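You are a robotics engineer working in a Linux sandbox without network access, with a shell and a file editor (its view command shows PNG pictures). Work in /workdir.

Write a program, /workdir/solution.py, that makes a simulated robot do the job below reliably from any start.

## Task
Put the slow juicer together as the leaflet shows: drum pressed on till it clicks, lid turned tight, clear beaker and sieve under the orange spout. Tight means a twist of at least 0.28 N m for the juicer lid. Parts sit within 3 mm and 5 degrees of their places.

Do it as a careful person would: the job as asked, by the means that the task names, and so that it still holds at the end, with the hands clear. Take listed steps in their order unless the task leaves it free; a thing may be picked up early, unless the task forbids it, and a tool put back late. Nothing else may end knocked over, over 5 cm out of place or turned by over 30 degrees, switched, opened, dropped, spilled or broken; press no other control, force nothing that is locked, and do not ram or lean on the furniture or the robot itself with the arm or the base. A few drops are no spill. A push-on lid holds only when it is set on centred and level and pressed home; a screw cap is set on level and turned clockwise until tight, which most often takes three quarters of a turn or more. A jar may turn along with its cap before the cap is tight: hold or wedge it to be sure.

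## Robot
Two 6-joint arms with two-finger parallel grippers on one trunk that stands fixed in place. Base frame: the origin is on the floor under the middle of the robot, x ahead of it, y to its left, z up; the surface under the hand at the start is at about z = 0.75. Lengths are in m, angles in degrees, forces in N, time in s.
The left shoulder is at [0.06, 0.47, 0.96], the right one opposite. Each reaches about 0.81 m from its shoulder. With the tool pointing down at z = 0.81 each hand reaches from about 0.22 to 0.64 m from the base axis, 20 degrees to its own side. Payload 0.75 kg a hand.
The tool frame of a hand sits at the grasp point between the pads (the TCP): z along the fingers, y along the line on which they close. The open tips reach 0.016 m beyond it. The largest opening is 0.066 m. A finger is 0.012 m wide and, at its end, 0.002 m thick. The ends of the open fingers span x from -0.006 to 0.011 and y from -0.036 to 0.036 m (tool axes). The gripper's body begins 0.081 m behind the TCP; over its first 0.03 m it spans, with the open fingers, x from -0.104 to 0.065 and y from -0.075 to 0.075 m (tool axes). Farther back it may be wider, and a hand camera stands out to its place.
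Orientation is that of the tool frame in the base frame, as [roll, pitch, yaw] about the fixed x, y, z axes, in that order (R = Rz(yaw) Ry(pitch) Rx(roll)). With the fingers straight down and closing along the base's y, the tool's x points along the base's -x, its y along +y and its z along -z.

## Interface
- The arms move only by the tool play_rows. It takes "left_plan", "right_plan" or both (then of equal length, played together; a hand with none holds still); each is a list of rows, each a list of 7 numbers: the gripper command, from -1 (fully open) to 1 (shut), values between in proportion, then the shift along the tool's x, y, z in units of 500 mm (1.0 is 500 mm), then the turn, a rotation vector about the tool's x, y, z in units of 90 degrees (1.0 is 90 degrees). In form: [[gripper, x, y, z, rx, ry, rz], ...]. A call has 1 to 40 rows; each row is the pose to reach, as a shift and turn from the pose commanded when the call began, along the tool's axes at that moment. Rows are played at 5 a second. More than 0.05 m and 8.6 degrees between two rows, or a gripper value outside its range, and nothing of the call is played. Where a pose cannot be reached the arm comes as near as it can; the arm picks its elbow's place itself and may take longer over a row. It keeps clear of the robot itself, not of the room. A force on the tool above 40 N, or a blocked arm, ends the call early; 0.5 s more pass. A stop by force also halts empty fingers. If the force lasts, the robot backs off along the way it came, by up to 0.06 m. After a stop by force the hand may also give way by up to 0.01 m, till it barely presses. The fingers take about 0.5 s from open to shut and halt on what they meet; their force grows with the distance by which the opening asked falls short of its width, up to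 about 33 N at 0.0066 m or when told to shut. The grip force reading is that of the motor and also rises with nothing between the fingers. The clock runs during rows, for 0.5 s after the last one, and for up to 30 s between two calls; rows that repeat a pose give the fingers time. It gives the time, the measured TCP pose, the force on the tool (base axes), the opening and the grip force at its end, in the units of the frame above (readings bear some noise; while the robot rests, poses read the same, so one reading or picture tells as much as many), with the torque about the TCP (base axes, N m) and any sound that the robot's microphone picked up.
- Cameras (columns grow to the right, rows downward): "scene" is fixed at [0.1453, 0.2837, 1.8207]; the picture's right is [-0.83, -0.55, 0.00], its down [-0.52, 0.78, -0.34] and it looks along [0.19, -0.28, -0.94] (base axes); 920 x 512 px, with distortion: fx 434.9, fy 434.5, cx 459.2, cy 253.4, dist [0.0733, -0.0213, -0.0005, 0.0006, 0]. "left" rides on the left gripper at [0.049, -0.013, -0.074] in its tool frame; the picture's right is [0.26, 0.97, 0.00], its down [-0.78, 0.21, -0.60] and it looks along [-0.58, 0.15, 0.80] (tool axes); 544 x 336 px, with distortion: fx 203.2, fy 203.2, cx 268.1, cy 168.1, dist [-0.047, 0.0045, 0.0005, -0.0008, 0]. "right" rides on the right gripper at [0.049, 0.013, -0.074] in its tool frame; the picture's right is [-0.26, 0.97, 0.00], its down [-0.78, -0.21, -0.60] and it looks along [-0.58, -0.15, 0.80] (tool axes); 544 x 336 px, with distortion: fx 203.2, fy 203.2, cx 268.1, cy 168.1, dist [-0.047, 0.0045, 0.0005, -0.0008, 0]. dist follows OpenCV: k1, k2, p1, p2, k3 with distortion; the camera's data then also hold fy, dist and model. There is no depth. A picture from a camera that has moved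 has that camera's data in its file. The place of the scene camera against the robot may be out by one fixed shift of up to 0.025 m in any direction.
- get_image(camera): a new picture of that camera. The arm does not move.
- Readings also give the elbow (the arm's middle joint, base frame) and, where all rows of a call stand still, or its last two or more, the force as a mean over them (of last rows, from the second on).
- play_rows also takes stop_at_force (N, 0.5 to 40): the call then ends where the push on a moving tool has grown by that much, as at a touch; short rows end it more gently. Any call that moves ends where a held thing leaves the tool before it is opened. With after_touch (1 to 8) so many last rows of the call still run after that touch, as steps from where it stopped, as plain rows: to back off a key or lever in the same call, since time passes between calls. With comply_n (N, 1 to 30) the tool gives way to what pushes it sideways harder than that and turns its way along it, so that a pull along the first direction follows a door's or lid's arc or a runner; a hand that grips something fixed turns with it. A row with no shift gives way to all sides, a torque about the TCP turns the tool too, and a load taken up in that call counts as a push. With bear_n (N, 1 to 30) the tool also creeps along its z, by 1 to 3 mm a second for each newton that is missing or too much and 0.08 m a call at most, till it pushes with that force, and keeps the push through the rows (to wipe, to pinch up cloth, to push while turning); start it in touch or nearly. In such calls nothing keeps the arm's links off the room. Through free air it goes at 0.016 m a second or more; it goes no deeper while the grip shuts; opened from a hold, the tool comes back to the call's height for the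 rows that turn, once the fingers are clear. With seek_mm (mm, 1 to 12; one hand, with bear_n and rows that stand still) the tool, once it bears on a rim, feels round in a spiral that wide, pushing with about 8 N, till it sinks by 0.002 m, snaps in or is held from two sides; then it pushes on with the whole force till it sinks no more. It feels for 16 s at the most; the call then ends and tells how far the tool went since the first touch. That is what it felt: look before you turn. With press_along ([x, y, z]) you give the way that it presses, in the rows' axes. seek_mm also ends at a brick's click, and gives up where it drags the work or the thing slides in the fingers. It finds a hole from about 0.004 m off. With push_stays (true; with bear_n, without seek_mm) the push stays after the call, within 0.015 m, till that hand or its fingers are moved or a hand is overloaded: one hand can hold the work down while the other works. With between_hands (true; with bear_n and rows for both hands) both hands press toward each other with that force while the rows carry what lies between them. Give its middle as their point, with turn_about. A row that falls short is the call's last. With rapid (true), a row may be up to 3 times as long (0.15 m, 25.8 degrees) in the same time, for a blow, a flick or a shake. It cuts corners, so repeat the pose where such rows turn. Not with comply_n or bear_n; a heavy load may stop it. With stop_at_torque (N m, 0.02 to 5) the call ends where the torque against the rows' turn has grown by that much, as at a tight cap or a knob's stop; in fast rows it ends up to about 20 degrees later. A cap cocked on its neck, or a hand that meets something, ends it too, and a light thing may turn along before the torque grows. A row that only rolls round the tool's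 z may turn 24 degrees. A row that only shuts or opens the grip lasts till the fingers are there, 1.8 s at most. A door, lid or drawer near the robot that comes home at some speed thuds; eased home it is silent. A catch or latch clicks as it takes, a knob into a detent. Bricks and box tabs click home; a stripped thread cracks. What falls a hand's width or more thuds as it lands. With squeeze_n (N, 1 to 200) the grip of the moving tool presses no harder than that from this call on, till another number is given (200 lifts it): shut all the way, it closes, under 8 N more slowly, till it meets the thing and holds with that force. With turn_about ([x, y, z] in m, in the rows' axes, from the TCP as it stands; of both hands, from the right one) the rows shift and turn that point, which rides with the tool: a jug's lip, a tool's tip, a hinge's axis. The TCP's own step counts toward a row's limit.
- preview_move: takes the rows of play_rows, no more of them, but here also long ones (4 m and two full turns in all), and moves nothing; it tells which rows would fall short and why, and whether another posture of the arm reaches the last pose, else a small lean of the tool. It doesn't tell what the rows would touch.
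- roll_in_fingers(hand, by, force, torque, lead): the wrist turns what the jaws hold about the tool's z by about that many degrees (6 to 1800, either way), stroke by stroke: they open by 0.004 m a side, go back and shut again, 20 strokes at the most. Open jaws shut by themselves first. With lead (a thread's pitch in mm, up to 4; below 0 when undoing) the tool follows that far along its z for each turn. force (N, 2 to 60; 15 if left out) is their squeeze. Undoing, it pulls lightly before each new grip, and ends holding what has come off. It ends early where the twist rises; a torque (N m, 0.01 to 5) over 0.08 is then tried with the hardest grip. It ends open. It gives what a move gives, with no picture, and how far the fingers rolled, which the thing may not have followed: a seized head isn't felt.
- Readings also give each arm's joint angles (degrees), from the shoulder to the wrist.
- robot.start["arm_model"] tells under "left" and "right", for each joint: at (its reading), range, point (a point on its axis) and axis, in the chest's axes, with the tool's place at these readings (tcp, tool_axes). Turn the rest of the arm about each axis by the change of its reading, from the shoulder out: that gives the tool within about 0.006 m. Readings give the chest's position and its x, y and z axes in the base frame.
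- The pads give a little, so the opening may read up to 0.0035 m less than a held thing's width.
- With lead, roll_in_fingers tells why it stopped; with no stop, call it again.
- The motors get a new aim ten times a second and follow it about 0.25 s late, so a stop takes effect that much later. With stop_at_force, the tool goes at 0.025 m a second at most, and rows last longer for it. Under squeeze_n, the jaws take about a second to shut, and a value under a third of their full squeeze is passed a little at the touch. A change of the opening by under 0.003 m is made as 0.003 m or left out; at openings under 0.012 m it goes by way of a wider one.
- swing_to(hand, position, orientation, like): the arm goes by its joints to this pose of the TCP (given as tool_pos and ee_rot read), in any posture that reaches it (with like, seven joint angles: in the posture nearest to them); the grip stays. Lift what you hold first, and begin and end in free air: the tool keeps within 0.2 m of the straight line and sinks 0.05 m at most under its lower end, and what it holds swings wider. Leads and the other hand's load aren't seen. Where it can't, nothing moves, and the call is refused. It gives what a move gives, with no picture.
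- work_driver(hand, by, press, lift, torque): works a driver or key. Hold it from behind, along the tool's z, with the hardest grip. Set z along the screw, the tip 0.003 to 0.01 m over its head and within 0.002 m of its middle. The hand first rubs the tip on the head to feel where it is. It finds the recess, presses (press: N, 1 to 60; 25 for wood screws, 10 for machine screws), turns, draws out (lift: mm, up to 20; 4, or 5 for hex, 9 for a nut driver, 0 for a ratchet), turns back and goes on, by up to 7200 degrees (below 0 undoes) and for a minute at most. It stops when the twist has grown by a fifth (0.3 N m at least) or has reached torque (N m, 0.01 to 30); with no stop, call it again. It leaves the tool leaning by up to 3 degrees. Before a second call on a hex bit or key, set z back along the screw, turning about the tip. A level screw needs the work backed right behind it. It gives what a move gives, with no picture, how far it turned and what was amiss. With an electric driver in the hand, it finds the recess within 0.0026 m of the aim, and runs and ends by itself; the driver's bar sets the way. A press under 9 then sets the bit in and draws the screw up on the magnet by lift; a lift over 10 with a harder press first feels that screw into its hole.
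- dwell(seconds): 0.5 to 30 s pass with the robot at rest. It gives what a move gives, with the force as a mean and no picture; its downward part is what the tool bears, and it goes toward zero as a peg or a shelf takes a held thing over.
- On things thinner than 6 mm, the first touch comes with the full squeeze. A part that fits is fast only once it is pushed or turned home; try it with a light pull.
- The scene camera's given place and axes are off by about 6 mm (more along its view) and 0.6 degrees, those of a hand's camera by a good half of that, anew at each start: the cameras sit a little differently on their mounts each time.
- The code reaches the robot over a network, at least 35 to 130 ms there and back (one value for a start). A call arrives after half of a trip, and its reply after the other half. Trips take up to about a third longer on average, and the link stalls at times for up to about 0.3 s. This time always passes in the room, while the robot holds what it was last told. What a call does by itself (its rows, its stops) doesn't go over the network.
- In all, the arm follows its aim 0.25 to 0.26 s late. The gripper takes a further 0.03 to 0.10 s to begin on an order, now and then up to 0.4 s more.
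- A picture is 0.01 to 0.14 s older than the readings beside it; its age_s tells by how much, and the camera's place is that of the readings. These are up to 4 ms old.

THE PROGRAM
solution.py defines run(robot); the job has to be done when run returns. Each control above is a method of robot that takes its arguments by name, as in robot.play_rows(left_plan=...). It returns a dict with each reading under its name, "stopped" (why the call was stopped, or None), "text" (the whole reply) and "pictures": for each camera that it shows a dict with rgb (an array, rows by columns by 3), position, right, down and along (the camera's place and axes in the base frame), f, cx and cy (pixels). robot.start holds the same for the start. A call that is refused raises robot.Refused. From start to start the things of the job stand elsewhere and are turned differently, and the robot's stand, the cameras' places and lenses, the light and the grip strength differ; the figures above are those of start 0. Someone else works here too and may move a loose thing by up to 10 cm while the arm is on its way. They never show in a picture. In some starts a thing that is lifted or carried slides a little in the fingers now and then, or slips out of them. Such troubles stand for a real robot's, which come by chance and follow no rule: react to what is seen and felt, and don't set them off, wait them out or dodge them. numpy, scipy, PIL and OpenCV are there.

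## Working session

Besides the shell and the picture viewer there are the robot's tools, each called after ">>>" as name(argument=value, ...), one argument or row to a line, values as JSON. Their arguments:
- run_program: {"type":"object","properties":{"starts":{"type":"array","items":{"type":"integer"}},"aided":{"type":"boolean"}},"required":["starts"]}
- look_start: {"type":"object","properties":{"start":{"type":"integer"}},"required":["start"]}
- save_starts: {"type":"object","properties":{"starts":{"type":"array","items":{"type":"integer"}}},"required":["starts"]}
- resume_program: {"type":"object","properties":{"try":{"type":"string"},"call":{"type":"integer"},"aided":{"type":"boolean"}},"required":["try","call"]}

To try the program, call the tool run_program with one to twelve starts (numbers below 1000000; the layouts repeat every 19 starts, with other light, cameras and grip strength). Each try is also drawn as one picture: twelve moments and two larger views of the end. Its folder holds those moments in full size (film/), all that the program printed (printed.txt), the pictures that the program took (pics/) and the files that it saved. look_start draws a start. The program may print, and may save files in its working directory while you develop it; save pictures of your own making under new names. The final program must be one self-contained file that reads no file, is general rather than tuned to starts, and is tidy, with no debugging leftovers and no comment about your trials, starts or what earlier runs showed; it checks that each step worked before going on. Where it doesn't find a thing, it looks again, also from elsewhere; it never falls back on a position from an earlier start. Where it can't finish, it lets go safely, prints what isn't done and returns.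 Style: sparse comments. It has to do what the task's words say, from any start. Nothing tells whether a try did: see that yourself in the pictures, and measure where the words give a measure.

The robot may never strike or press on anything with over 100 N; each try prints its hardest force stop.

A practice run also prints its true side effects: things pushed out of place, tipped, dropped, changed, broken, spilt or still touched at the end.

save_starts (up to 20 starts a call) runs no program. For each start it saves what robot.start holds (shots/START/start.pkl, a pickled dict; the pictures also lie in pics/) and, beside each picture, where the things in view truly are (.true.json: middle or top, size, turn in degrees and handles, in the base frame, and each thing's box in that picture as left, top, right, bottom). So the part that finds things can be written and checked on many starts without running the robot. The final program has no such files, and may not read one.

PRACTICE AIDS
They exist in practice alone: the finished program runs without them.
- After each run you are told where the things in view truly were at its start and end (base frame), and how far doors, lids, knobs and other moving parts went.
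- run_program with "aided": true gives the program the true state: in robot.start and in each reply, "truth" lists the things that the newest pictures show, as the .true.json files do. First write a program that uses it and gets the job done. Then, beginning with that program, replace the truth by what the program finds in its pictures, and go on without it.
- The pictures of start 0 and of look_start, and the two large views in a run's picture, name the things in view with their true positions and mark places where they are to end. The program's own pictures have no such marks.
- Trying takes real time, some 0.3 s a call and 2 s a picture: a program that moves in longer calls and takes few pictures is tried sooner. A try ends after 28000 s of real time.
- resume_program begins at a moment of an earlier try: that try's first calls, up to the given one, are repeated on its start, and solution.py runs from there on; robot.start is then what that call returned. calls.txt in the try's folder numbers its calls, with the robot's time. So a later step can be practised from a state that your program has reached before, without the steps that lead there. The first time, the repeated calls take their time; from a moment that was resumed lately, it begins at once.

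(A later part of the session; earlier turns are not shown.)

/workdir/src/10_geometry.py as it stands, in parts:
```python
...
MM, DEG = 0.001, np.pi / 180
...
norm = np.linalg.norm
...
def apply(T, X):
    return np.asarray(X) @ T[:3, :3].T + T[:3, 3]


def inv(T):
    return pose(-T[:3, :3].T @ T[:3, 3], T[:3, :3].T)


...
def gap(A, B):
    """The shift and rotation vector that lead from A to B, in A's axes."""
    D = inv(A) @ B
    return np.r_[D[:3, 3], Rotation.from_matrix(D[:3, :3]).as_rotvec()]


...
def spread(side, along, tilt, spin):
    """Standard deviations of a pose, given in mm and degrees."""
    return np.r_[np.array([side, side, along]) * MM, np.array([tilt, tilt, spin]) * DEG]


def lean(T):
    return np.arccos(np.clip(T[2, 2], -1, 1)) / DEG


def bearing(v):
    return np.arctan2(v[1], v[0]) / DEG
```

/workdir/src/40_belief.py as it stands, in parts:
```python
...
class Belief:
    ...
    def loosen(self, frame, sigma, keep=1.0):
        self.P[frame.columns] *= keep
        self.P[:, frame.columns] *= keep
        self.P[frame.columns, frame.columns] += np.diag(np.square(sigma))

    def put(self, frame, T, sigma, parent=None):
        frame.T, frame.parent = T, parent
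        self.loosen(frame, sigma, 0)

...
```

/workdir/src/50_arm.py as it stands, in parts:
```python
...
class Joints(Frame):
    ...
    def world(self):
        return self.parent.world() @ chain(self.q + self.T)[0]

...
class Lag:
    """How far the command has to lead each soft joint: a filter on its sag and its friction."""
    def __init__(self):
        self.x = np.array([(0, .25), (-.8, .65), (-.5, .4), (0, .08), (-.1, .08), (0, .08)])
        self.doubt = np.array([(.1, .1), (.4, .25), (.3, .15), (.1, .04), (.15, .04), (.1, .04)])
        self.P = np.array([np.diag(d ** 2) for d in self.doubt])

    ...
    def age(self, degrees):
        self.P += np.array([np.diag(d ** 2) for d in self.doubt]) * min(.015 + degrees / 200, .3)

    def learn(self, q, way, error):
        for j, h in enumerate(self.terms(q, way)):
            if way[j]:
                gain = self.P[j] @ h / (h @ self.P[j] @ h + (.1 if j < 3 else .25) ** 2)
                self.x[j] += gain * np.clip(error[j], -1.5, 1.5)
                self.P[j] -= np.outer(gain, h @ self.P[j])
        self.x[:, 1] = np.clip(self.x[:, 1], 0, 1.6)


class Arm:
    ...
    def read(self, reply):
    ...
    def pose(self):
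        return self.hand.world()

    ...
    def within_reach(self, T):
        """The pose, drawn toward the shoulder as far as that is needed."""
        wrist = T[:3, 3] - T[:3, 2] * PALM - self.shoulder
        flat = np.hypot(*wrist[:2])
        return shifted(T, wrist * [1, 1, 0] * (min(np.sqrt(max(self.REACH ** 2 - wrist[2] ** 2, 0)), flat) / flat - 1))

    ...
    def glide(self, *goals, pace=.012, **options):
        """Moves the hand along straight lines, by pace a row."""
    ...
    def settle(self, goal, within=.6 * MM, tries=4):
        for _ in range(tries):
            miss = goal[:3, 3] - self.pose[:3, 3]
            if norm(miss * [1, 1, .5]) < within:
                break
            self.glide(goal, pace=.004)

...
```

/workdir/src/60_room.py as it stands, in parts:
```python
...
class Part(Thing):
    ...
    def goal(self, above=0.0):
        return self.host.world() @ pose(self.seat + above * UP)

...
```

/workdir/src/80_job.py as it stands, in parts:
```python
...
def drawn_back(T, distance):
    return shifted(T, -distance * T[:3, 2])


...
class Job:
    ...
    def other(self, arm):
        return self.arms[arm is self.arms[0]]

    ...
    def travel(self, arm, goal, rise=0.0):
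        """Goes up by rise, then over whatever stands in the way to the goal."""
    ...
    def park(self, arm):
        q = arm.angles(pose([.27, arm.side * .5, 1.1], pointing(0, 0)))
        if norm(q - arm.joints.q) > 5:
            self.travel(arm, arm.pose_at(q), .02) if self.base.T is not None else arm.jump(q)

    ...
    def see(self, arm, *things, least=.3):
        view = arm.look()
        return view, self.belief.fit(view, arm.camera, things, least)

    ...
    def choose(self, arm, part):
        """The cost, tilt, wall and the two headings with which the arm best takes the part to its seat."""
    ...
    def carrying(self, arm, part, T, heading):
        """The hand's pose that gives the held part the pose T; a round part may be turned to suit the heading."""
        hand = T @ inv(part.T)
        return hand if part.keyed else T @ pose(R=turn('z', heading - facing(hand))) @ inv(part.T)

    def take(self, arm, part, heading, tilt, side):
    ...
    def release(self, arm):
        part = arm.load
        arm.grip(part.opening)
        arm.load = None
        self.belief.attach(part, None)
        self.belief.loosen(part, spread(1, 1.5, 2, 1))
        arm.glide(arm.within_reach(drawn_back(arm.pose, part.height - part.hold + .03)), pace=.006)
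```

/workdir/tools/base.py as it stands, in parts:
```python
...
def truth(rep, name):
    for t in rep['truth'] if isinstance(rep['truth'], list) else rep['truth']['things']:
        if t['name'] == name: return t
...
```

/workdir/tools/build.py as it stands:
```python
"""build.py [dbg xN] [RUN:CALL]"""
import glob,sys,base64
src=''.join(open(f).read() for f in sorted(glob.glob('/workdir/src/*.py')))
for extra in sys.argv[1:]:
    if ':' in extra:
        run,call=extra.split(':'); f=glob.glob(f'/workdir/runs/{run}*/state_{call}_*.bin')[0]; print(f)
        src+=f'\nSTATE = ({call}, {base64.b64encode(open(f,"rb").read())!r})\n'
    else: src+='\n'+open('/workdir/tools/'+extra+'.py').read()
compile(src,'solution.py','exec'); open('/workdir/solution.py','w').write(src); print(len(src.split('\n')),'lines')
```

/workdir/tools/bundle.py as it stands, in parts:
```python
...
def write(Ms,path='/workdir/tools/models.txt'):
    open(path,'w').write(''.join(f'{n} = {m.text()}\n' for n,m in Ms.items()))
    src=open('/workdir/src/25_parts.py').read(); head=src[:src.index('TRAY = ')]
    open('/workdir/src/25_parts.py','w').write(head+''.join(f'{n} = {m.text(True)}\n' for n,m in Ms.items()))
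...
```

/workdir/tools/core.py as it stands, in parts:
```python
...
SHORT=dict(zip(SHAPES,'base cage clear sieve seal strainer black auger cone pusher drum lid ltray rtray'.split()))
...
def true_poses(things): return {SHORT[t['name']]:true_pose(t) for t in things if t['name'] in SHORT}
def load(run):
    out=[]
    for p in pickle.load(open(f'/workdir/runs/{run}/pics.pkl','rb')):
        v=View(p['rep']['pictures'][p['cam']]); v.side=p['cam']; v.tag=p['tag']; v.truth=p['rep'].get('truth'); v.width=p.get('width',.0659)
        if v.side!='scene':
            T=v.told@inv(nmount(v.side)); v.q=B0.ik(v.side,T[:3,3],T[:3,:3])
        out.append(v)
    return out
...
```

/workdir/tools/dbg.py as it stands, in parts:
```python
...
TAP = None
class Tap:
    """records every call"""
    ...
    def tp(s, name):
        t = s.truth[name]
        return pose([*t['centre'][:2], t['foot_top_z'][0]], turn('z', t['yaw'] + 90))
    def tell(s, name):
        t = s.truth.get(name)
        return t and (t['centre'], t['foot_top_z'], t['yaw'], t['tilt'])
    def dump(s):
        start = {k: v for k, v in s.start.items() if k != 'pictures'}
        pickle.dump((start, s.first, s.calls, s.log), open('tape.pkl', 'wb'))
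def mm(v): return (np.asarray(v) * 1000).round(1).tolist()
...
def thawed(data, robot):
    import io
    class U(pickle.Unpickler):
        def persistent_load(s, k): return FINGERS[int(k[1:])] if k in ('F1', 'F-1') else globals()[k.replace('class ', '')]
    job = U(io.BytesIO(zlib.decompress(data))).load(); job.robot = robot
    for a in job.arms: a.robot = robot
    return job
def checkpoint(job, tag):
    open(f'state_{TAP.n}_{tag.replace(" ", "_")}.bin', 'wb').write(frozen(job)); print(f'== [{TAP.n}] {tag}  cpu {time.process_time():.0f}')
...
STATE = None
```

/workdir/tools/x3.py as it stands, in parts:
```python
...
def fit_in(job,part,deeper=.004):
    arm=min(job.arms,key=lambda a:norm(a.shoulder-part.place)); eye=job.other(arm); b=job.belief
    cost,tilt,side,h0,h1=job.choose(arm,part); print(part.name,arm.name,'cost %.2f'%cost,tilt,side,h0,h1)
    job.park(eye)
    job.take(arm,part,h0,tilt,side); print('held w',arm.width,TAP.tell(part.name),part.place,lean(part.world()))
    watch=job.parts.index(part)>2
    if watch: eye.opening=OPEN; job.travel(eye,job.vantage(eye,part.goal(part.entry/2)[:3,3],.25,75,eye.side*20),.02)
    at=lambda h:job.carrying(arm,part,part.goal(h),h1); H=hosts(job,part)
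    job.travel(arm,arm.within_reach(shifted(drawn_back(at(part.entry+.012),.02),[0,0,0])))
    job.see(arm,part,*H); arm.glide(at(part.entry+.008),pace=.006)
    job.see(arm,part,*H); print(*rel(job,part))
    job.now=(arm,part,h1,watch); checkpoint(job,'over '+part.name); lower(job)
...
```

View /workdir/start0/pics/000_scene.png

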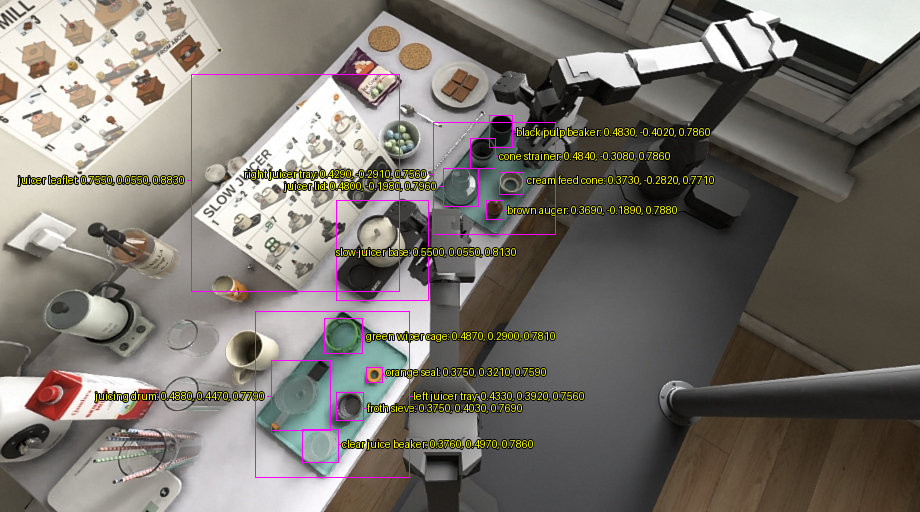

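```bash
cd /workdir && cat tools/mont.py; cat runs/003_start8/printed.txt | head -40 | cut -c1-200; ls runs/003_start8/pics | head -40; ls view
```

```text
import sys,pickle,cv2,numpy as np,glob
def mont(ims,cols,path):
    h=max(i.shape[0] for i in ims); w=max(i.shape[1] for i in ims)
    rows=(len(ims)+cols-1)//cols; M=np.zeros((rows*h,cols*w,3),np.uint8)
    for k,i in enumerate(ims): M[k//cols*h:k//cols*h+i.shape[0],k%cols*w:k%cols*w+i.shape[1]]=i
    cv2.imwrite(path,M)
if __name__=='__main__':
    run=sys.argv[1]; P=pickle.load(open(run+'/pics.pkl','rb')); idx=eval(sys.argv[2]) if len(sys.argv)>2 else range(len(P))
    sc=float(sys.argv[3]) if len(sys.argv)>3 else 1; cols=int(sys.argv[4]) if len(sys.argv)>4 else 3
    ims=[]
    for k in idx:
        p=P[k]; im=np.ascontiguousarray(p['rep']['pictures'][p['cam']]['rgb'][:,:,::-1])
        if p['cam']!='scene' and len(sys.argv)<=5: im=np.ascontiguousarray(im[::-1,::-1])
        im=cv2.resize(im,None,fx=sc,fy=sc,interpolation=cv2.INTER_CUBIC if sc>1 else cv2.INTER_AREA)
        cv2.putText(im,f"{k} {p['cam']} {p['tag']}",(4,14),0,.5,(0,255,255),1); ims.append(im)
    mont(ims,cols,'view/m.png')
 right t 1.2 cmd [ 0.3  -0.35  1.05] err [0.2 0.3 1.3] rot [ 0.  -0.  -0.2] F [4.7, 3.2, 2.0] T [-0.06, 0.0, -0.05] w 0.0659 0.2 stop None []
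 left t 3.0 cmd [0.42 0.2  1.08] err [-0.4 -1.8 -3.6] rot [-0.   0.6 -0. ] F [4.1, -4.5, 1.5] T [0.03, 0.06, -0.06] w 0.0659 0.1 stop None []
 left t 5.3 cmd [0.6423 0.173  1.0061] err [-3.2 -2.5 -2. ] rot [-0.1  0.8 -0. ] F [-7.6, 4.7, -0.4] T [0.09, -0.01, 0.03] w 0.0659 0.0 stop None []
 left t 7.0 cmd [0.6423 0.089  1.0061] err [-0.7  1.3 -0.7] rot [-0.3  0.8  0.3] F [-9.2, 8.1, -1.6] T [-0.05, -0.09, 0.0] w 0.0659 0.0 stop None []
skip [0.6423 0.005  1.0061]
 left t 8.4 cmd [0.5967 0.005  1.0261] err [-0.3 -0.2  1.2] rot [-0.2  0.  -0. ] F [-9.3, 11.1, -2.1] T [-0.01, -0.07, 0.08] w 0.0659 0.1 stop None []
 left t 10.0 cmd [0.5967 0.005  0.9284] err [ 0.3 -0.8  0.1] rot [0.  0.1 0. ] F [4.6, -5.3, 0.6] T [0.06, 0.09, 0.04] w 0.0659 0.1 stop None []
 left t 11.7 cmd [0.5967 0.089  0.9284] err [ -0.1   1.1 -11.3] rot [ 0.6  1.  -0. ] F [7.9, -7.8, -2.5] T [0.12, 0.04, 0.04] w 0.0659 0.0 stop None []
 left t 13.4 cmd [0.5967 0.173  0.9284] err [-0.5 -1.8 -8.7] rot [ 0.2  0.9 -0.1] F [7.3, -5.0, -3.2] T [0.09, 0.0, 0.03] w 0.0659 0.2 stop None []
 left t 15.2 cmd [0.5601 0.165  0.8572] err [-1.1  3.3  2.1] rot [-0.5  0.5  0.5] F [-6.3, 5.5, 0.7] T [-0.1, -0.07, 0.04] w 0.0659 0.1 stop None []
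 left t 16.7 cmd [0.55  0.065 0.93 ] err [-0.9  3.1  0.9] rot [-0.2  0.3  0.6] F [-9.7, 8.3, -1.2] T [0.05, -0.03, 0.09] w 0.0659 0.1 stop None []
 left t 17.9 cmd [0.55  0.065 0.91 ] err [0.8 0.1 7.5] rot [-0.7 -0.1  0.1] F [1.4, -1.1, 3.0] T [0.06, 0.1, 0.0] w 0.0659 0.0 stop None []
 left t 19.3 cmd [0.47  0.065 0.99 ] err [-0.1 -1.2 -9.3] rot [ 0.2  0.7 -0.1] F [7.8, -8.5, 0.5] T [-0.06, -0.03, -0.09] w 0.0659 0.1 stop None []
 left t 21.7 cmd [0.3  0.35 1.05] err [ 2.1 -2.8  0.6] rot [-0.8 -0.3 -0.2] F [4.0, -2.6, 1.8] T [0.02, -0.05, 0.12] w 0.0659 0.0 stop None []
 right t 23.6 cmd [ 0.42 -0.2   1.08] err [-2.6 -5.5 -3.4] rot [-0.6  0.9 -0.3] F [-3.9, -4.6, -2.8] T [-0.07, 0.08, -0.03] w 0.0659 0.0 stop None []
 right t 25.8 cmd [ 0.6423 -0.163   1.0061] err [-3.5 -1.  -4. ] rot [-0.3  0.9  0. ] F [-6.0, -4.7, 0.4] T [-0.04, 0.03, -0.14] w 0.0659 0.0 stop None []
 right t 27.6 cmd [ 0.6423 -0.079   1.0061] err [-1.   0.4 -5. ] rot [-0.2  0.7  0. ] F [-9.9, -8.4, 0.5] T [0.05, -0.06, 0.09] w 0.0659 0.1 stop None []
skip [0.6423 0.005  1.0061]
OUT OF REACH ['right hand out of reach, approached as far as the arm can: row 3 (row 3: the arm is stretched; short by 0.007 m and 1.0 degrees)']
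 right t 29.2 cmd [0.5992 0.0019 1.0195] err [0. 0. 0.] rot [0. 0. 0.] F [-5.1, -7.1, -1.0] T [0.08, -0.06, 0.0] w 0.0659 0.0 stop None []
 right t 30.9 cmd [0.5967 0.005  0.9284] err [ 3.  -4.6 -6.2] rot [-0.7  0.3 -0.3] F [7.7, 9.2, 0.2] T [-0.1, 0.13, -0.08] w 0.0659 0.1 stop None []
 right t 32.6 cmd [ 0.5967 -0.079   0.9284] err [ -0.3  -2.3 -12. ] rot [-0.6  0.6 -0.2] F [8.9, 9.0, -2.7] T [-0.07, 0.03, -0.09] w 0.0659 0.0 stop None []
 right t 34.4 cmd [ 0.5967 -0.163   0.9284] err [ 0.1 -0.1 -8.6] rot [-0.2  0.5 -0.2] F [7.2, 5.6, -2.7] T [-0.06, 0.05, -0.1] w 0.0659 0.0 stop None []
 right t 36.1 cmd [ 0.5601 -0.155   0.8572] err [ 0.4 -4.7  2. ] rot [ 0.2  0.  -0.5] F [-8.0, -6.3, 0.8] T [0.06, -0.09, 0.04] w 0.0659 0.1 stop None []
 right t 37.6 cmd [ 0.55  -0.055  0.93 ] err [ 3.6 -3.8  1. ] rot [ 0.  -0.1 -0.6] F [-10.9, -9.9, -1.8] T [-0.01, -0.06, -0.06] w 0.0659 0.0 stop None []
 right t 38.8 cmd [ 0.55  -0.055  0.91 ] err [ 4.8 -1.8  7.7] rot [ 0.5 -0.5 -0.3] F [1.6, 0.7, 2.4] T [-0.11, 0.14, 0.07] w 0.0659 0.1 stop None []
 right t 40.2 cmd [ 0.47  -0.055  0.99 ] err [ 5.5 -0.3 -6.7] rot [-0.3  0.2 -0.1] F [8.1, 9.6, 1.4] T [0.1, -0.01, 0.04] w 0.0659 0.1 stop None []
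 right t 42.6 cmd [ 0.3  -0.35  1.05] err [-0.3  0.  -0.9] rot [ 0.5 -0.7  0.2] F [4.9, 3.1, 2.2] T [-0.02, -0.09, -0.04] w 0.0659 0.1 stop None []
000_left.json
000_left.png
000_right.json
000_right.png
000_scene.json
000_scene.png
005_left.json
005_left.png
007_left.json
007_left.png
010_left.json
010_left.png
013_left.json
013_left.png
015_left.json
015_left.png
017_left.json
017_left.png
021_left.json
021_left.png
027_right.json
027_right.png
029_right.json
029_right.png
033_right.json
033_right.png
035_right.json
035_right.png
038_right.json
038_right.png
040_right.json
040_right.png
043_right.json
043_right.png
a.png
b.png
m.png
m0.png
m1.png
m2.png
```

```bash
cd /workdir && python3 tools/mont.py runs/003_start8 "[1,2,3,8,9,10]" 1.5 2
```

```text
(no output)
```

View /workdir/view/m.png

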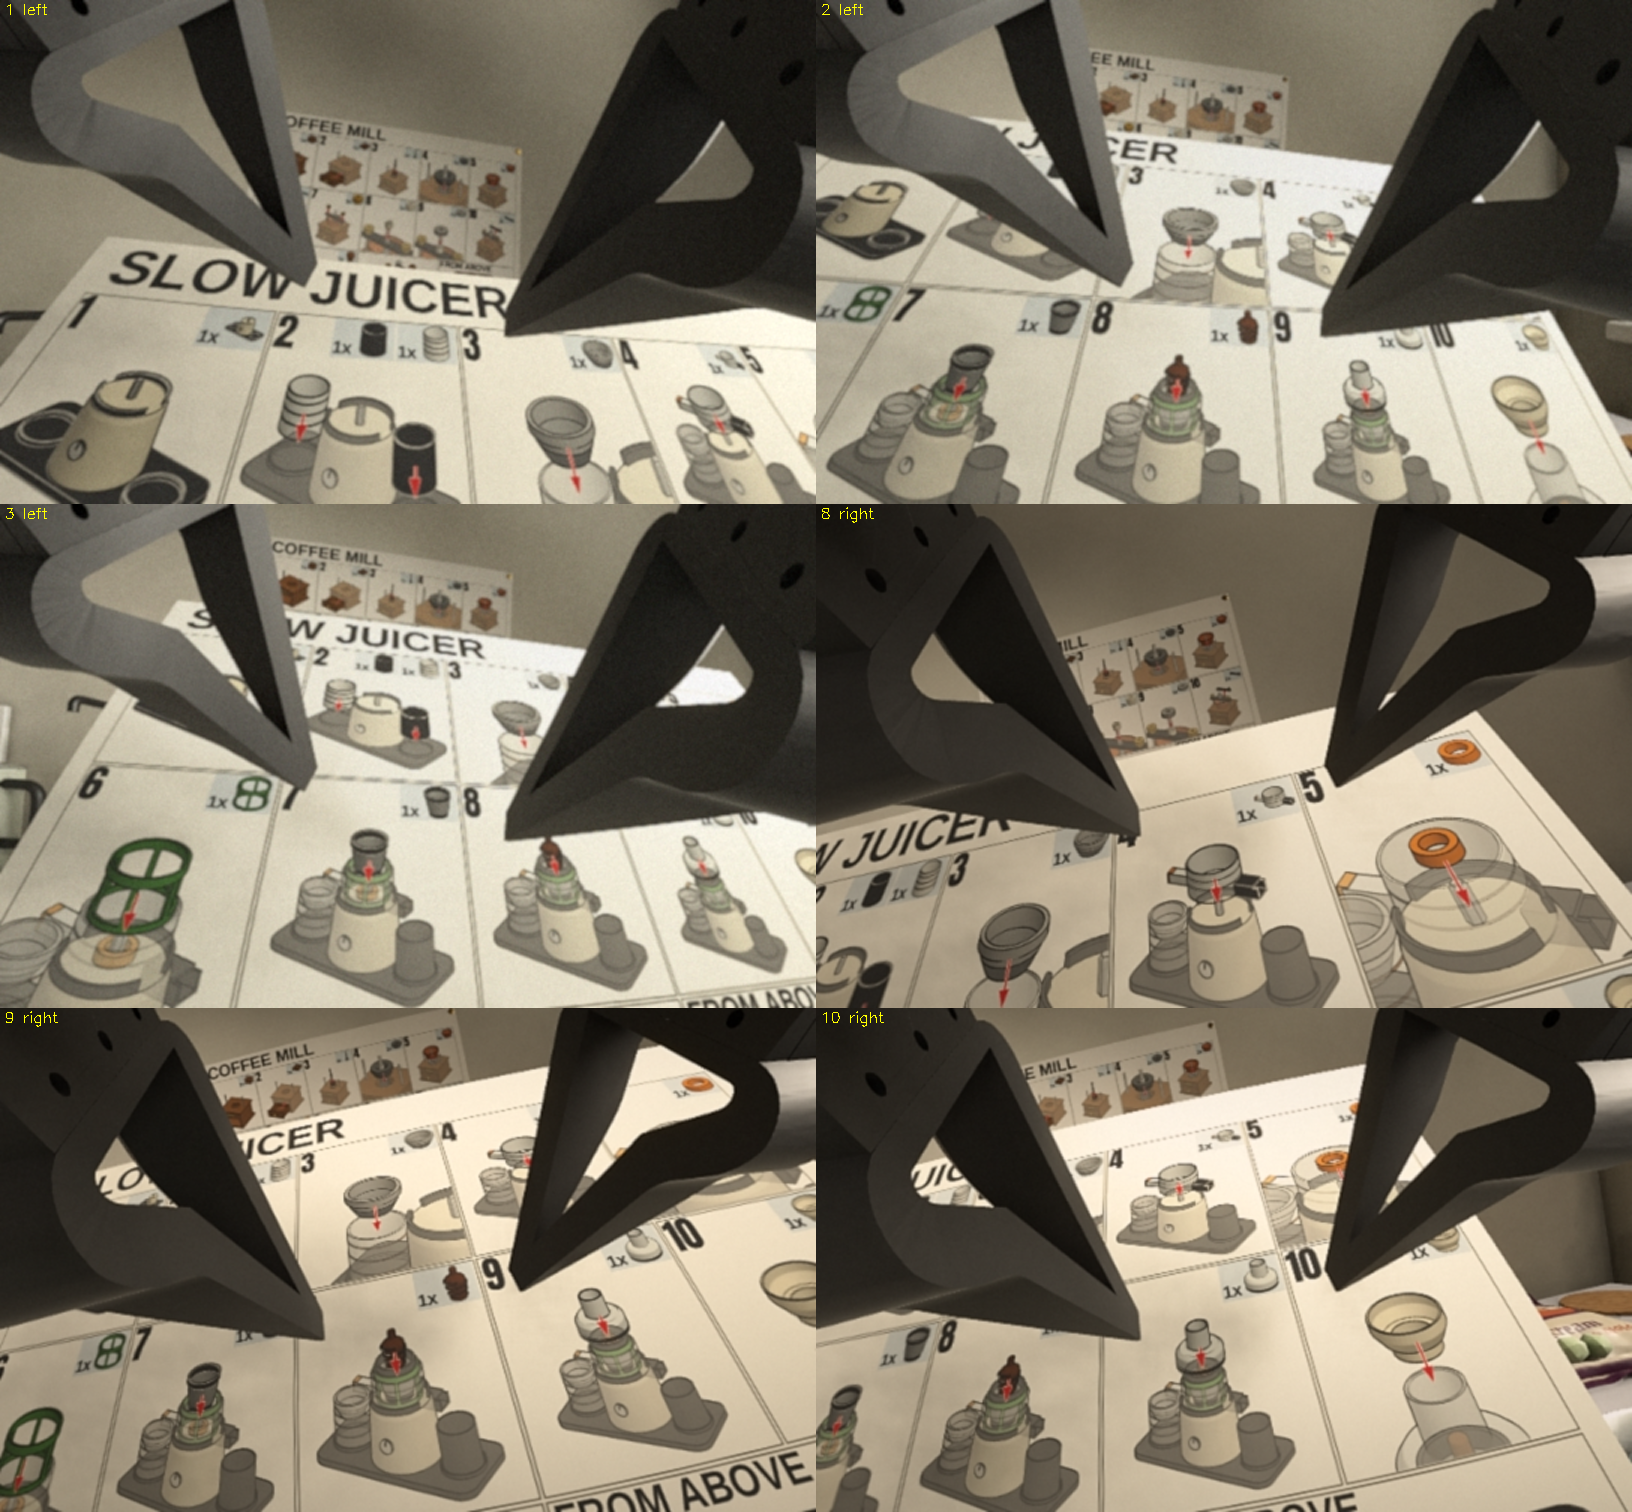

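```bash
cd /workdir && cat > tools/r1.py <<'EOF'
from core import *
import os
for s in sorted(map(int,os.listdir('/workdir/shots'))):
    T={}
    for c in ('scene','left','right'):
        j=json.load(open(f'/workdir/shots/{s}/pics/000_{c}.true.json'))
        for t in (j if isinstance(j,list) else j['things']): T[t['name']]=t
    P=true_poses(T.values()); b=P['base']
    side={k:('L' if v[1,3]>b[1,3] else 'R') for k,v in P.items() if k not in('base','ltray','rtray')}
    lt,rt=P['ltray'],P['rtray']
    print(s,'base',b[:2,3],'yaw %.0f'%bearing(b[:3,0]),'L',(lt[:2,3]-b[:2,3]),'%.0f'%bearing(lt[:3,0]),'R',rt[:2,3]-b[:2,3],'%.0f'%bearing(rt[:3,0]),'L:',[k for k in side if side[k]=='L'],'R:',[k for k in side if side[k]=='R'], 'drumyaw %.0f'%bearing(P['drum'][:3,0]) if 'drum' in P else '')
print([n for n in T if n not in SHORT])
EOF
python3 tools/r1.py
```

```text
0 base [0.55  0.055] yaw 0 L [-0.117  0.337] 0 R [-0.121 -0.346] -1 L: ['cage', 'clear', 'sieve', 'seal', 'drum'] R: ['strainer', 'black', 'auger', 'cone', 'pusher', 'lid'] drumyaw 0
1 base [0.6   0.055] yaw 0 L [-0.105  0.305] 0 R [-0.125 -0.33 ] -1 L: ['cage', 'clear', 'sieve', 'seal', 'drum'] R: ['strainer', 'black', 'auger', 'cone', 'pusher', 'lid'] drumyaw 0
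2 base [0.55  0.005] yaw 0 L [-0.117  0.322] -2 R [-0.116 -0.323] -3 L: ['cage', 'clear', 'sieve', 'seal', 'drum'] R: ['strainer', 'black', 'auger', 'cone', 'pusher', 'lid'] drumyaw -2Traceback (most recent call last):
  File "/workdir/tools/r1.py", line 10, in <module>
    lt,rt=P['ltray'],P['rtray']
          ~^^^^^^^^^
KeyError: 'ltray'
```

```bash
cd /workdir && sed -i "s/lt,rt=P\['ltray'\],P\['rtray'\]/N=pose([np.nan]*3); lt,rt=P.get('ltray',N),P.get('rtray',N)/" tools/r1.py && python3 tools/r1.py | sed "s/'//g"; python3 - <<'EOF'
import json
j=json.load(open('/workdir/shots/5/pics/000_scene.true.json'))
print(json.dumps(j)[:3000])
EOF
```

```text
0 base [0.55  0.055] yaw 0 L [-0.117  0.337] 0 R [-0.121 -0.346] -1 L: [cage, clear, sieve, seal, drum] R: [strainer, black, auger, cone, pusher, lid] drumyaw 0
1 base [0.6   0.055] yaw 0 L [-0.105  0.305] 0 R [-0.125 -0.33 ] -1 L: [cage, clear, sieve, seal, drum] R: [strainer, black, auger, cone, pusher, lid] drumyaw 0
2 base [0.55  0.005] yaw 0 L [-0.117  0.322] -2 R [-0.116 -0.323] -3 L: [cage, clear, sieve, seal, drum] R: [strainer, black, auger, cone, pusher, lid] drumyaw -2
3 base [0.5   0.005] yaw 0 L [nan nan] 0 R [-0.115 -0.312] 2 L: [cage, clear, sieve, seal, drum] R: [strainer, black, auger, cone, pusher, lid] drumyaw 0
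4 base [0.5   0.005] yaw 0 L [nan nan] 0 R [-0.105 -0.305] 0 L: [cage, clear, sieve, seal, drum] R: [strainer, black, auger, cone, pusher, lid] drumyaw 1
5 base [0.55  0.005] yaw 0 L [-0.105  0.305] 0 R [-0.11 -0.31] 0 L: [cage, clear, sieve, seal, drum] R: [strainer, black, auger, cone, pusher, lid] drumyaw 0
6 base [ 0.6   -0.045] yaw 0 L [-0.119  0.317] -2 R [-0.116 -0.309] 3 L: [cage, clear, sieve, seal, drum] R: [strainer, black, auger, cone, pusher, lid] drumyaw -2
7 base [ 0.547 -0.097] yaw 0 L [-0.115  0.332] -4 R [-0.111 -0.309] -1 L: [cage, clear, sieve, seal, drum] R: [strainer, black, auger, cone, pusher, lid] drumyaw -4
8 base [0.45  0.005] yaw 0 L [-0.114  0.322] 2 R [-0.105 -0.305] 0 L: [cage, clear, sieve, seal, drum] R: [strainer, black, auger, cone, pusher, lid] drumyaw 2
9 base [ 0.606 -0.046] yaw 2 L [nan nan] 0 R [-0.129 -0.313] 0 L: [cage, clear, sieve, seal, drum] R: [strainer, black, auger, cone, pusher, lid] drumyaw 0
10 base [ 0.61  -0.047] yaw 2 L [-0.125  0.316] 3 R [-0.122 -0.309] -1 L: [cage, clear, sieve, seal, drum] R: [strainer, black, auger, cone, pusher, lid] drumyaw 3
11 base [0.602 0.056] yaw -2 L [-0.121  0.314] -2 R [-0.12 -0.31] 3 L: [cage, clear, sieve, seal, drum] R: [strainer, black, auger, cone, pusher, lid] drumyaw -2
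12 base [0.5   0.055] yaw 0 L [-0.11   0.316] -2 R [-0.119 -0.309] -2 L: [cage, clear, sieve, seal, drum] R: [strainer, black, auger, cone, pusher, lid] drumyaw -2
13 base [0.55  0.055] yaw 0 L [-0.105  0.305] 0 R [-0.113 -0.315] 3 L: [cage, clear, sieve, seal, drum] R: [strainer, black, auger, cone, pusher, lid] drumyaw 0
14 base [0.5   0.055] yaw 0 L [-0.117  0.338] 2 R [-0.118 -0.314] 3 L: [cage, clear, sieve, seal, drum] R: [strainer, black, auger, cone, pusher, lid] drumyaw 2
15 base [0.55  0.005] yaw 0 L [nan nan] 0 R [-0.113 -0.32 ] -2 L: [cage, clear, sieve, seal, drum] R: [strainer, black, auger, cone, pusher, lid] drumyaw 0
16 base [ 0.464 -0.046] yaw -3 L [-0.133  0.307] -2 R [-0.132 -0.346] 1 L: [cage, clear, sieve, seal, drum] R: [strainer, black, auger, cone, pusher, lid] drumyaw -2
17 base [0.5   0.055] yaw 0 L [-0.121  0.313] -2 R [-0.105 -0.305] 0 L: [cage, clear, sieve, seal, drum] R: [strainer, black, auger, cone, pusher, lid] drumyaw -2
18 base [0.5   0.055] yaw 0 L [-0.125  0.33 ] -1 R [-0.114 -0.321] -1 L: [cage, clear, sieve, seal, drum] R: [strainer, black, auger, cone, pusher, lid] drumyaw -1
[juicer leaflet, bar spoon]
{"time_s": 0.0, "things": [{"name": "slow juicer base", "centre": [0.55, 0.005, 0.813], "size": [0.27, 0.12, 0.126], "yaw": -90.0, "tilt": 0, "foot_top_z": [0.75, 0.876], "box": [321, 173, 438, 284]}, {"name": "green wiper cage", "centre": [0.499, 0.208, 0.781], "size": [0.075, 0.075, 0.055], "yaw": -90.0, "tilt": 0, "foot_top_z": [0.754, 0.809], "box": [304, 285, 347, 325]}, {"name": "clear juice beaker", "centre": [0.387, 0.414, 0.786], "size": [0.059, 0.059, 0.064], "yaw": -90.0, "tilt": 0, "foot_top_z": [0.754, 0.818], "box": [262, 403, 304, 438]}, {"name": "froth sieve", "centre": [0.387, 0.32, 0.769], "size": [0.059, 0.059,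 0.031], "yaw": -90.0, "tilt": 0, "foot_top_z": [0.754, 0.785], "box": [305, 369, 337, 400]}, {"name": "orange seal", "centre": [0.387, 0.238, 0.759], "size": [0.034, 0.034, 0.01], "yaw": -90.0, "tilt": 0, "foot_top_z": [0.754, 0.764], "box": [345, 346, 362, 363]}, {"name": "cone strainer", "centre": [0.496, -0.321, 0.786], "size": [0.066, 0.066, 0.065], "yaw": -90.0, "tilt": 0, "foot_top_z": [0.754, 0.819], "box": [485, 121, 515, 156]}, {"name": "black pulp beaker", "centre": [0.496, -0.415, 0.786], "size": [0.059, 0.059, 0.064], "yaw": -90.0, "tilt": 0, "foot_top_z": [0.754, 0.818], "box": [512, 99, 537, 133]}, {"name": "brown auger", "centre": [0.378, -0.205, 0.788], "size": [0.046, 0.046, 0.069], "yaw": -90.0, "tilt": 0, "foot_top_z": [0.754, 0.823], "box": [492, 201, 513, 221]}, {"name": "cream feed cone", "centre": [0.384, -0.297, 0.771], "size": [0.062, 0.062, 0.034], "yaw": -90.0, "tilt": 0, "foot_top_z": [0.754, 0.788], "box": [514, 167, 542, 195]}, {"name": "black pusher", "centre": [0.384, -0.391, 0.79], "size": [0.04, 0.04, 0.072], "yaw": -90.0, "tilt": 0, "foot_top_z": [0.754, 0.826], "box": [548, 150, 566, 165]}, {"name": "juicing drum", "centre": [0.499, 0.365, 0.779], "size": [0.166, 0.086, 0.05], "yaw": -90.0, "tilt": 0, "foot_top_z": [0.754, 0.804], "box": [235, 327, 307, 394]}, {"name": "juicer lid", "centre": [0.49, -0.211, 0.796], "size": [0.094, 0.094, 0.084], "yaw": -90.0, "tilt": 0, "foot_top_z": [0.754, 0.838], "box": [446, 156, 488, 200]}, {"name": "right juicer tray", "centre": [0.44, -0.305, 0.756], "size": [0.3, 0.21, 0.012], "yaw": -90.0, "tilt": 0, "foot_top_z": [0.75, 0.762], "box": [435, 101, 587, 241]}, {"name": "left juicer tray", "centre": [0.445, 0.31, 0.756], "size": [0.3, 0.21, 0.012], "yaw": -90.0, "tilt": 0, "foot_top_z": [0.75, 0.762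], "box": [219, 277, 381, 453]}, {"name": "bar spoon", "centre": [0.575, -0.36, 0.754], "size": [0.29, 0.024, 0.007], "yaw": 88.0, "tilt": 0, "foot_top_z": [0.75, 0.757], "handles": [[0.573, -0.404, 0.753]], "box": [440, 96, 508, 155]}, {"name": "blue ice cream ball", "centre": [0.663, -0.27, 0.779], "size": [0.024, 0.024, 0.024], "yaw": -10.0, "tilt": 1, "foot_top_z": [0.767, 0.791], "box": [426, 106, 437, 117]}]}
```

```bash
cd /workdir && python3 - <<'EOF'
import re
s=open('src/50_arm.py').read()
s=s.replace("""        self.x = np.array([(0, .25), (-.8, .65), (-.5, .4), (0, .08), (-.1, .08), (0, .08)])
        self.doubt = np.array([(.1, .1), (.4, .25), (.3, .15), (.1, .04), (.15, .04), (.1, .04)])""",
"""        self.x = np.array([(0, .3), (-.85, .6), (-.5, .42), (0, .18), (-.1, .22), (0, .3)])
        self.doubt = np.array([(.06, .1), (.3, .2), (.25, .12), (.06, .05), (.12, .05), (.06, .06)])""")
s=s.replace("min(.015 + degrees / 200, .3)","min(.008 + degrees / 250, .3)").replace("(.1 if j < 3 else .25) ** 2","(.1, .15, .22, .25, .25, .25)[j] ** 2")
open('src/50_arm.py','w').write(s)
EOF
cat > tools/x5.py <<'EOF'
def rel(job,part):
    t=TAP; b=t.tp('base'); return part.name,'true',mm(apply(inv(b),t.tp(part.name)[:3,3])),t.truth[part.name]['tilt'],t.truth[part.name]['yaw'],'belief',mm(apply(inv(job.base.world()),part.place)),round(lean(part.world()),1), '' if part.name in t.fresh else 'STALE'
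def hosts(job,part):
    out=[]; h=part.host
    while h is not job.base: out.append(h); h=h.host
    return out+[job.base]
def fit_in(job,part):
    arm=min(job.arms,key=lambda a:norm(a.shoulder-part.place)); eye=job.other(arm); b=job.belief
    cost,tilt,side,h0,h1=job.choose(arm,part); print(part.name,arm.name,'cost %.2f'%cost,tilt,side,h0,h1)
    job.park(eye)
    job.take(arm,part,h0,tilt,side); print('held w',arm.width,TAP.tell(part.name),part.place,lean(part.world()))
    at=lambda h:job.carrying(arm,part,part.goal(h),h1); H=hosts(job,part)
    job.travel(arm,arm.within_reach(drawn_back(at(part.entry+.012),.02)))
    job.see(arm,part,*H); arm.glide(at(part.entry+.008),pace=.006)
    job.see(arm,part,*H); print(*rel(job,part))
    job.now=(arm,part,h1); checkpoint(job,'over '+part.name); lower(job)
def lower(job,deeper=.004):
    arm,part,h1=job.now; eye=job.other(arm); b=job.belief
    at=lambda h:job.carrying(arm,part,part.goal(h),h1); H=hosts(job,part)
    arm.settle(at(part.entry+.003),.8*MM,3)
    h=part.entry
    if part.name=='seal': deeper=-.008
    while h>-deeper:
        h=max(h-(.005 if h<.02 or part.entry-h<.005 else .012),-deeper); arm.glide(at(h),pace=.003,free=False)
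        off=gap(part.goal(),part.world()); print('  want',mm(h),'at',mm(off[:3]),arm.force)
        if h<.02: TAP.get_image(camera=arm.name); print('     ',TAP.n,*rel(job,part))
        if off[2]>h+.005: break
    b.loosen(part,spread(1,2,2,1)); job.see(arm,part,*H); print(*rel(job,part))
    job.release(arm)
    T=TAP.tp('base'); job.see(arm,*H); seat=apply(inv(T),TAP.tp(part.name)[:3,3])
    b.put(part,job.base.world()@pose(seat),spread(1.5,1.5,2,1)); job.see(arm,part,*H)
    print('RESULT',*rel(job,part)); part.fitted=True; job.now=None
def run(robot):
    tap=Tap(robot)
    try:
        tap.first=STATE[0]; job=thawed(base64.b64decode(STATE[1]),tap); b=job.belief
        if STATE[0]==181:
            drum=job.parts[3]; b.put(drum,pose(drum.seat),spread(.5,.5,.3,2),job.base)
            for a in job.arms: a.lag=Lag()
            a=job.arms[0]; job.see(a,drum,job.base); print(*rel(job,drum))
        if getattr(job,'now',None): lower(job)
        for part in job.parts[:8]:
            if not part.fitted:
                checkpoint(job,'before '+part.name); fit_in(job,part)
        checkpoint(job,'end')
    except Exception: print(traceback.format_exc())
    tap.dump()
EOF
python3 tools/build.py dbg x5 012:181
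```

```text
/workdir/runs/012_start5/state_181_end.bin
1025 lines
```

>>> resume_program(
  try="012_start5",
  call=181,
  aided=true,
)

```text
start 5: the program ran to its end; ended at 492 s after 130 calls; force stops 0; side effects: none; picture: runs/014_start5/film.png
truly, at the start (base frame, m): slow juicer base middle [0.55, 0.005, 0.813], turned -90.0 degrees; green wiper cage middle [0.499, 0.208, 0.781], turned -90.0 degrees; clear juice beaker middle [0.387, 0.414, 0.786], turned -90.0 degrees; froth sieve middle [0.387, 0.32, 0.769], turned -90.0 degrees; orange seal middle [0.387, 0.238, 0.759], turned -90.0 degrees; cone strainer middle [0.496, -0.321, 0.786], turned -90.0 degrees; black pulp beaker middle [0.496, -0.415, 0.786], turned -90.0 degrees; brown auger middle [0.378, -0.205, 0.788], turned -90.0 degrees; cream feed cone middle [0.384, -0.297, 0.771], turned -90.0 degrees; black pusher middle [0.384, -0.391, 0.79], turned -90.0 degrees; juicing drum middle [0.499, 0.365, 0.779], turned -90.0 degrees; juicer lid middle [0.49, -0.211, 0.796], turned -90.0 degrees; right juicer tray middle [0.44, -0.305, 0.756], turned -90.0 degrees; left juicer tray middle [0.445, 0.31, 0.756], turned -90.0 degrees; bar spoon middle [0.575, -0.36, 0.754], turned 88.0 degrees; blue ice cream ball middle [0.663, -0.27, 0.779], turned -10.0 degrees
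truly, at the end (base frame, m): slow juicer base middle [0.414, 0.004, 0.813], turned -82.0 degrees; green wiper cage middle [0.417, 0.003, 0.883], turned -105.0 degrees; clear juice beaker middle [0.4, 0.097, 0.794], turned -113.0 degrees; froth sieve middle [0.399, 0.097, 0.819], turned -93.0 degrees; orange seal middle [0.415, 0.004, 0.86], turned -117.0 degrees; cone strainer middle [0.416, 0.003, 0.888], turned -56.0 degrees; black pulp beaker middle [0.428, -0.089, 0.794], turned -41.0 degrees; brown auger middle [0.414, 0.004, 0.9], turned -80.0 degrees; cream feed cone middle [0.384, -0.297, 0.771], turned -90.0 degrees; black pusher middle [0.384, -0.391, 0.79], turned -90.0 degrees; juicing drum middle [0.414, 0.005, 0.875], turned -81.0 degrees; juicer lid middle [0.49, -0.211, 0.796], turned -90.0 degrees; juicer leaflet middle [0.755, 0.005, 0.883], turned -90.0 degrees; right juicer tray middle [0.44, -0.305, 0.756], turned -90.0 degrees; left juicer tray middle [0.445, 0.31, 0.756], turned -90.0 degrees; green ice cream ball middle [0.681, -0.238, 0.779], turned -50.0 degrees
2], [0.777, 0.847], -90.0, 1) [ 0.381 -0.203  0.777] 0.7973824687014124
     move 293 r 16 by [34.2, 200.4, 172.4] miss [-0.5, -1.9, -1.3] [-0.04 -0.38  0.86 -0.12 -0.27  0.15] F [-6.9, -8.6, -5.9] w 12.7
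   fit 294 r auger 134/0.75 d0.2; drum 153/0.55 d0.8; base 96/0.73 d0.8
     move 295 r 4 by [4.0, 7.8, -21.1] miss [-0.4, -1.0, -4.3] [-0.06 -0.06  0.86  0.11 -0.47 -0.13] F [0.3, 2.0, -2.1] w 12.7
   fit 296 r auger 133/0.72 d0.1; drum 154/0.62 d0.3; base 98/0.73 d0.4
auger true [-1.3, -1.8, 172.0] 1 -80.0 belief [-0.9, -1.2, 171.1] 0.2 
== [296] over auger  cpu 6
     move 297 r 1 by [0.4, 1.1, -0.7] miss [0.8, -0.2, 0.5] [-0.08  0.11 -0.29  0.01  0.18 -0.06] F [-0.6, -2.2, -2.1] w 12.7
     move 298 r 1 by [-0.8, 0.2, -0.5] miss [0.5, 0.3, 0.2] [ 0.06  0.08 -0.16 -0.25 -0.    0.14] F [-1.9, -2.8, -3.4] w 12.7
     move 299 r 3 by [-0.5, -0.3, -8.2] miss [1.5, 2.4, 2.6] [ 0.02  0.06 -0.43  0.04 -0.44 -0.03] F [3.8, 5.3, 0.3] w 12.7
  want 58.0 at [2.4, 3.0, 60.7] [3.8 5.3 0.3]
     move 300 r 3 by [-1.4, -2.4, -7.6] miss [1.4, 2.0, 2.8] [ 0.03 -0.04 -0.29 -0.07 -0.47  0.  ] F [6.4, 7.7, 2.8] w 12.7
  want 53.0 at [2.4, 2.5, 55.9] [6.4 7.7 2.8]
     move 301 r 6 by [-1.3, -2.0, -14.8] miss [-0.2, 0.8, -2.8] [ 0.09  0.34 -0.11 -0.08 -0.03 -0.05] F [2.2, 1.2, -1.9] w 12.7
  want 41.0 at [-0.2, 0.6, 38.2] [ 2.2  1.2 -1.9]
     move 302 r 4 by [0.3, -0.8, -9.2] miss [0.6, 2.2, 3.3] [ 0.1   0.07 -0.65 -0.05  0.07  0.27] F [-0.2, 0.8, -1.2] w 12.7
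  want 29.0 at [1.3, 2.6, 32.4] [-0.2  0.8 -1.2]
     move 303 r 6 by [-0.5, -2.2, -15.3] miss [0.8, 2.5, 2.9] [ 0.08  0.22 -0.86  0.02  0.22  0.1 ] F [1.5, 1.7, 0.1] w 12.7
  want 17.0 at [1.4, 2.8, 20.0] [1.5 1.7 0.1]
      304 auger true [0.1, 1.0, 125.0] 1 -80.0 belief [1.5, 2.6, 124.4] 0.6 
     move 305 r 3 by [-0.8, -2.5, -7.9] miss [0.8, 2.1, 6.3] [ 0.1  -0.2  -0.71 -0.12  0.2   0.16] F [-3.1, -3.6, -0.9] w 12.7
  want 12.0 at [1.7, 2.6, 18.4] [-3.1 -3.6 -0.9]
      306 auger true [0.1, 1.0, 123.0] 0 -80.0 belief [1.8, 2.4, 122.9] 0.9 
   fit 307 r auger 115/0.72 d1.9; drum 189/0.64 d0.3; base 104/0.70 d0.3
auger true [0.1, 1.0, 123.0] 0 -80.0 belief [0.7, 2.2, 124.1] 1.3 
     move 309 r 7 by [-8.4, -10.0, 33.5] miss [1.4, 1.8, 5.1] [-0.05  0.03 -0.9   0.12  0.25  0.05] F [3.6, 4.7, 1.8] w 33.7
   fit 310 r drum 175/0.66 d0.4; base 88/0.69 d0.5
   fit 311 r auger 99/0.67 d0.9; drum 174/0.65 d0.2; base 89/0.73 d0.2
RESULT auger true [0.0, 0.0, 115.0] 0 -80.0 belief [0.9, 0.6, 115.0] 1.1 
== [311] end  cpu 7
```

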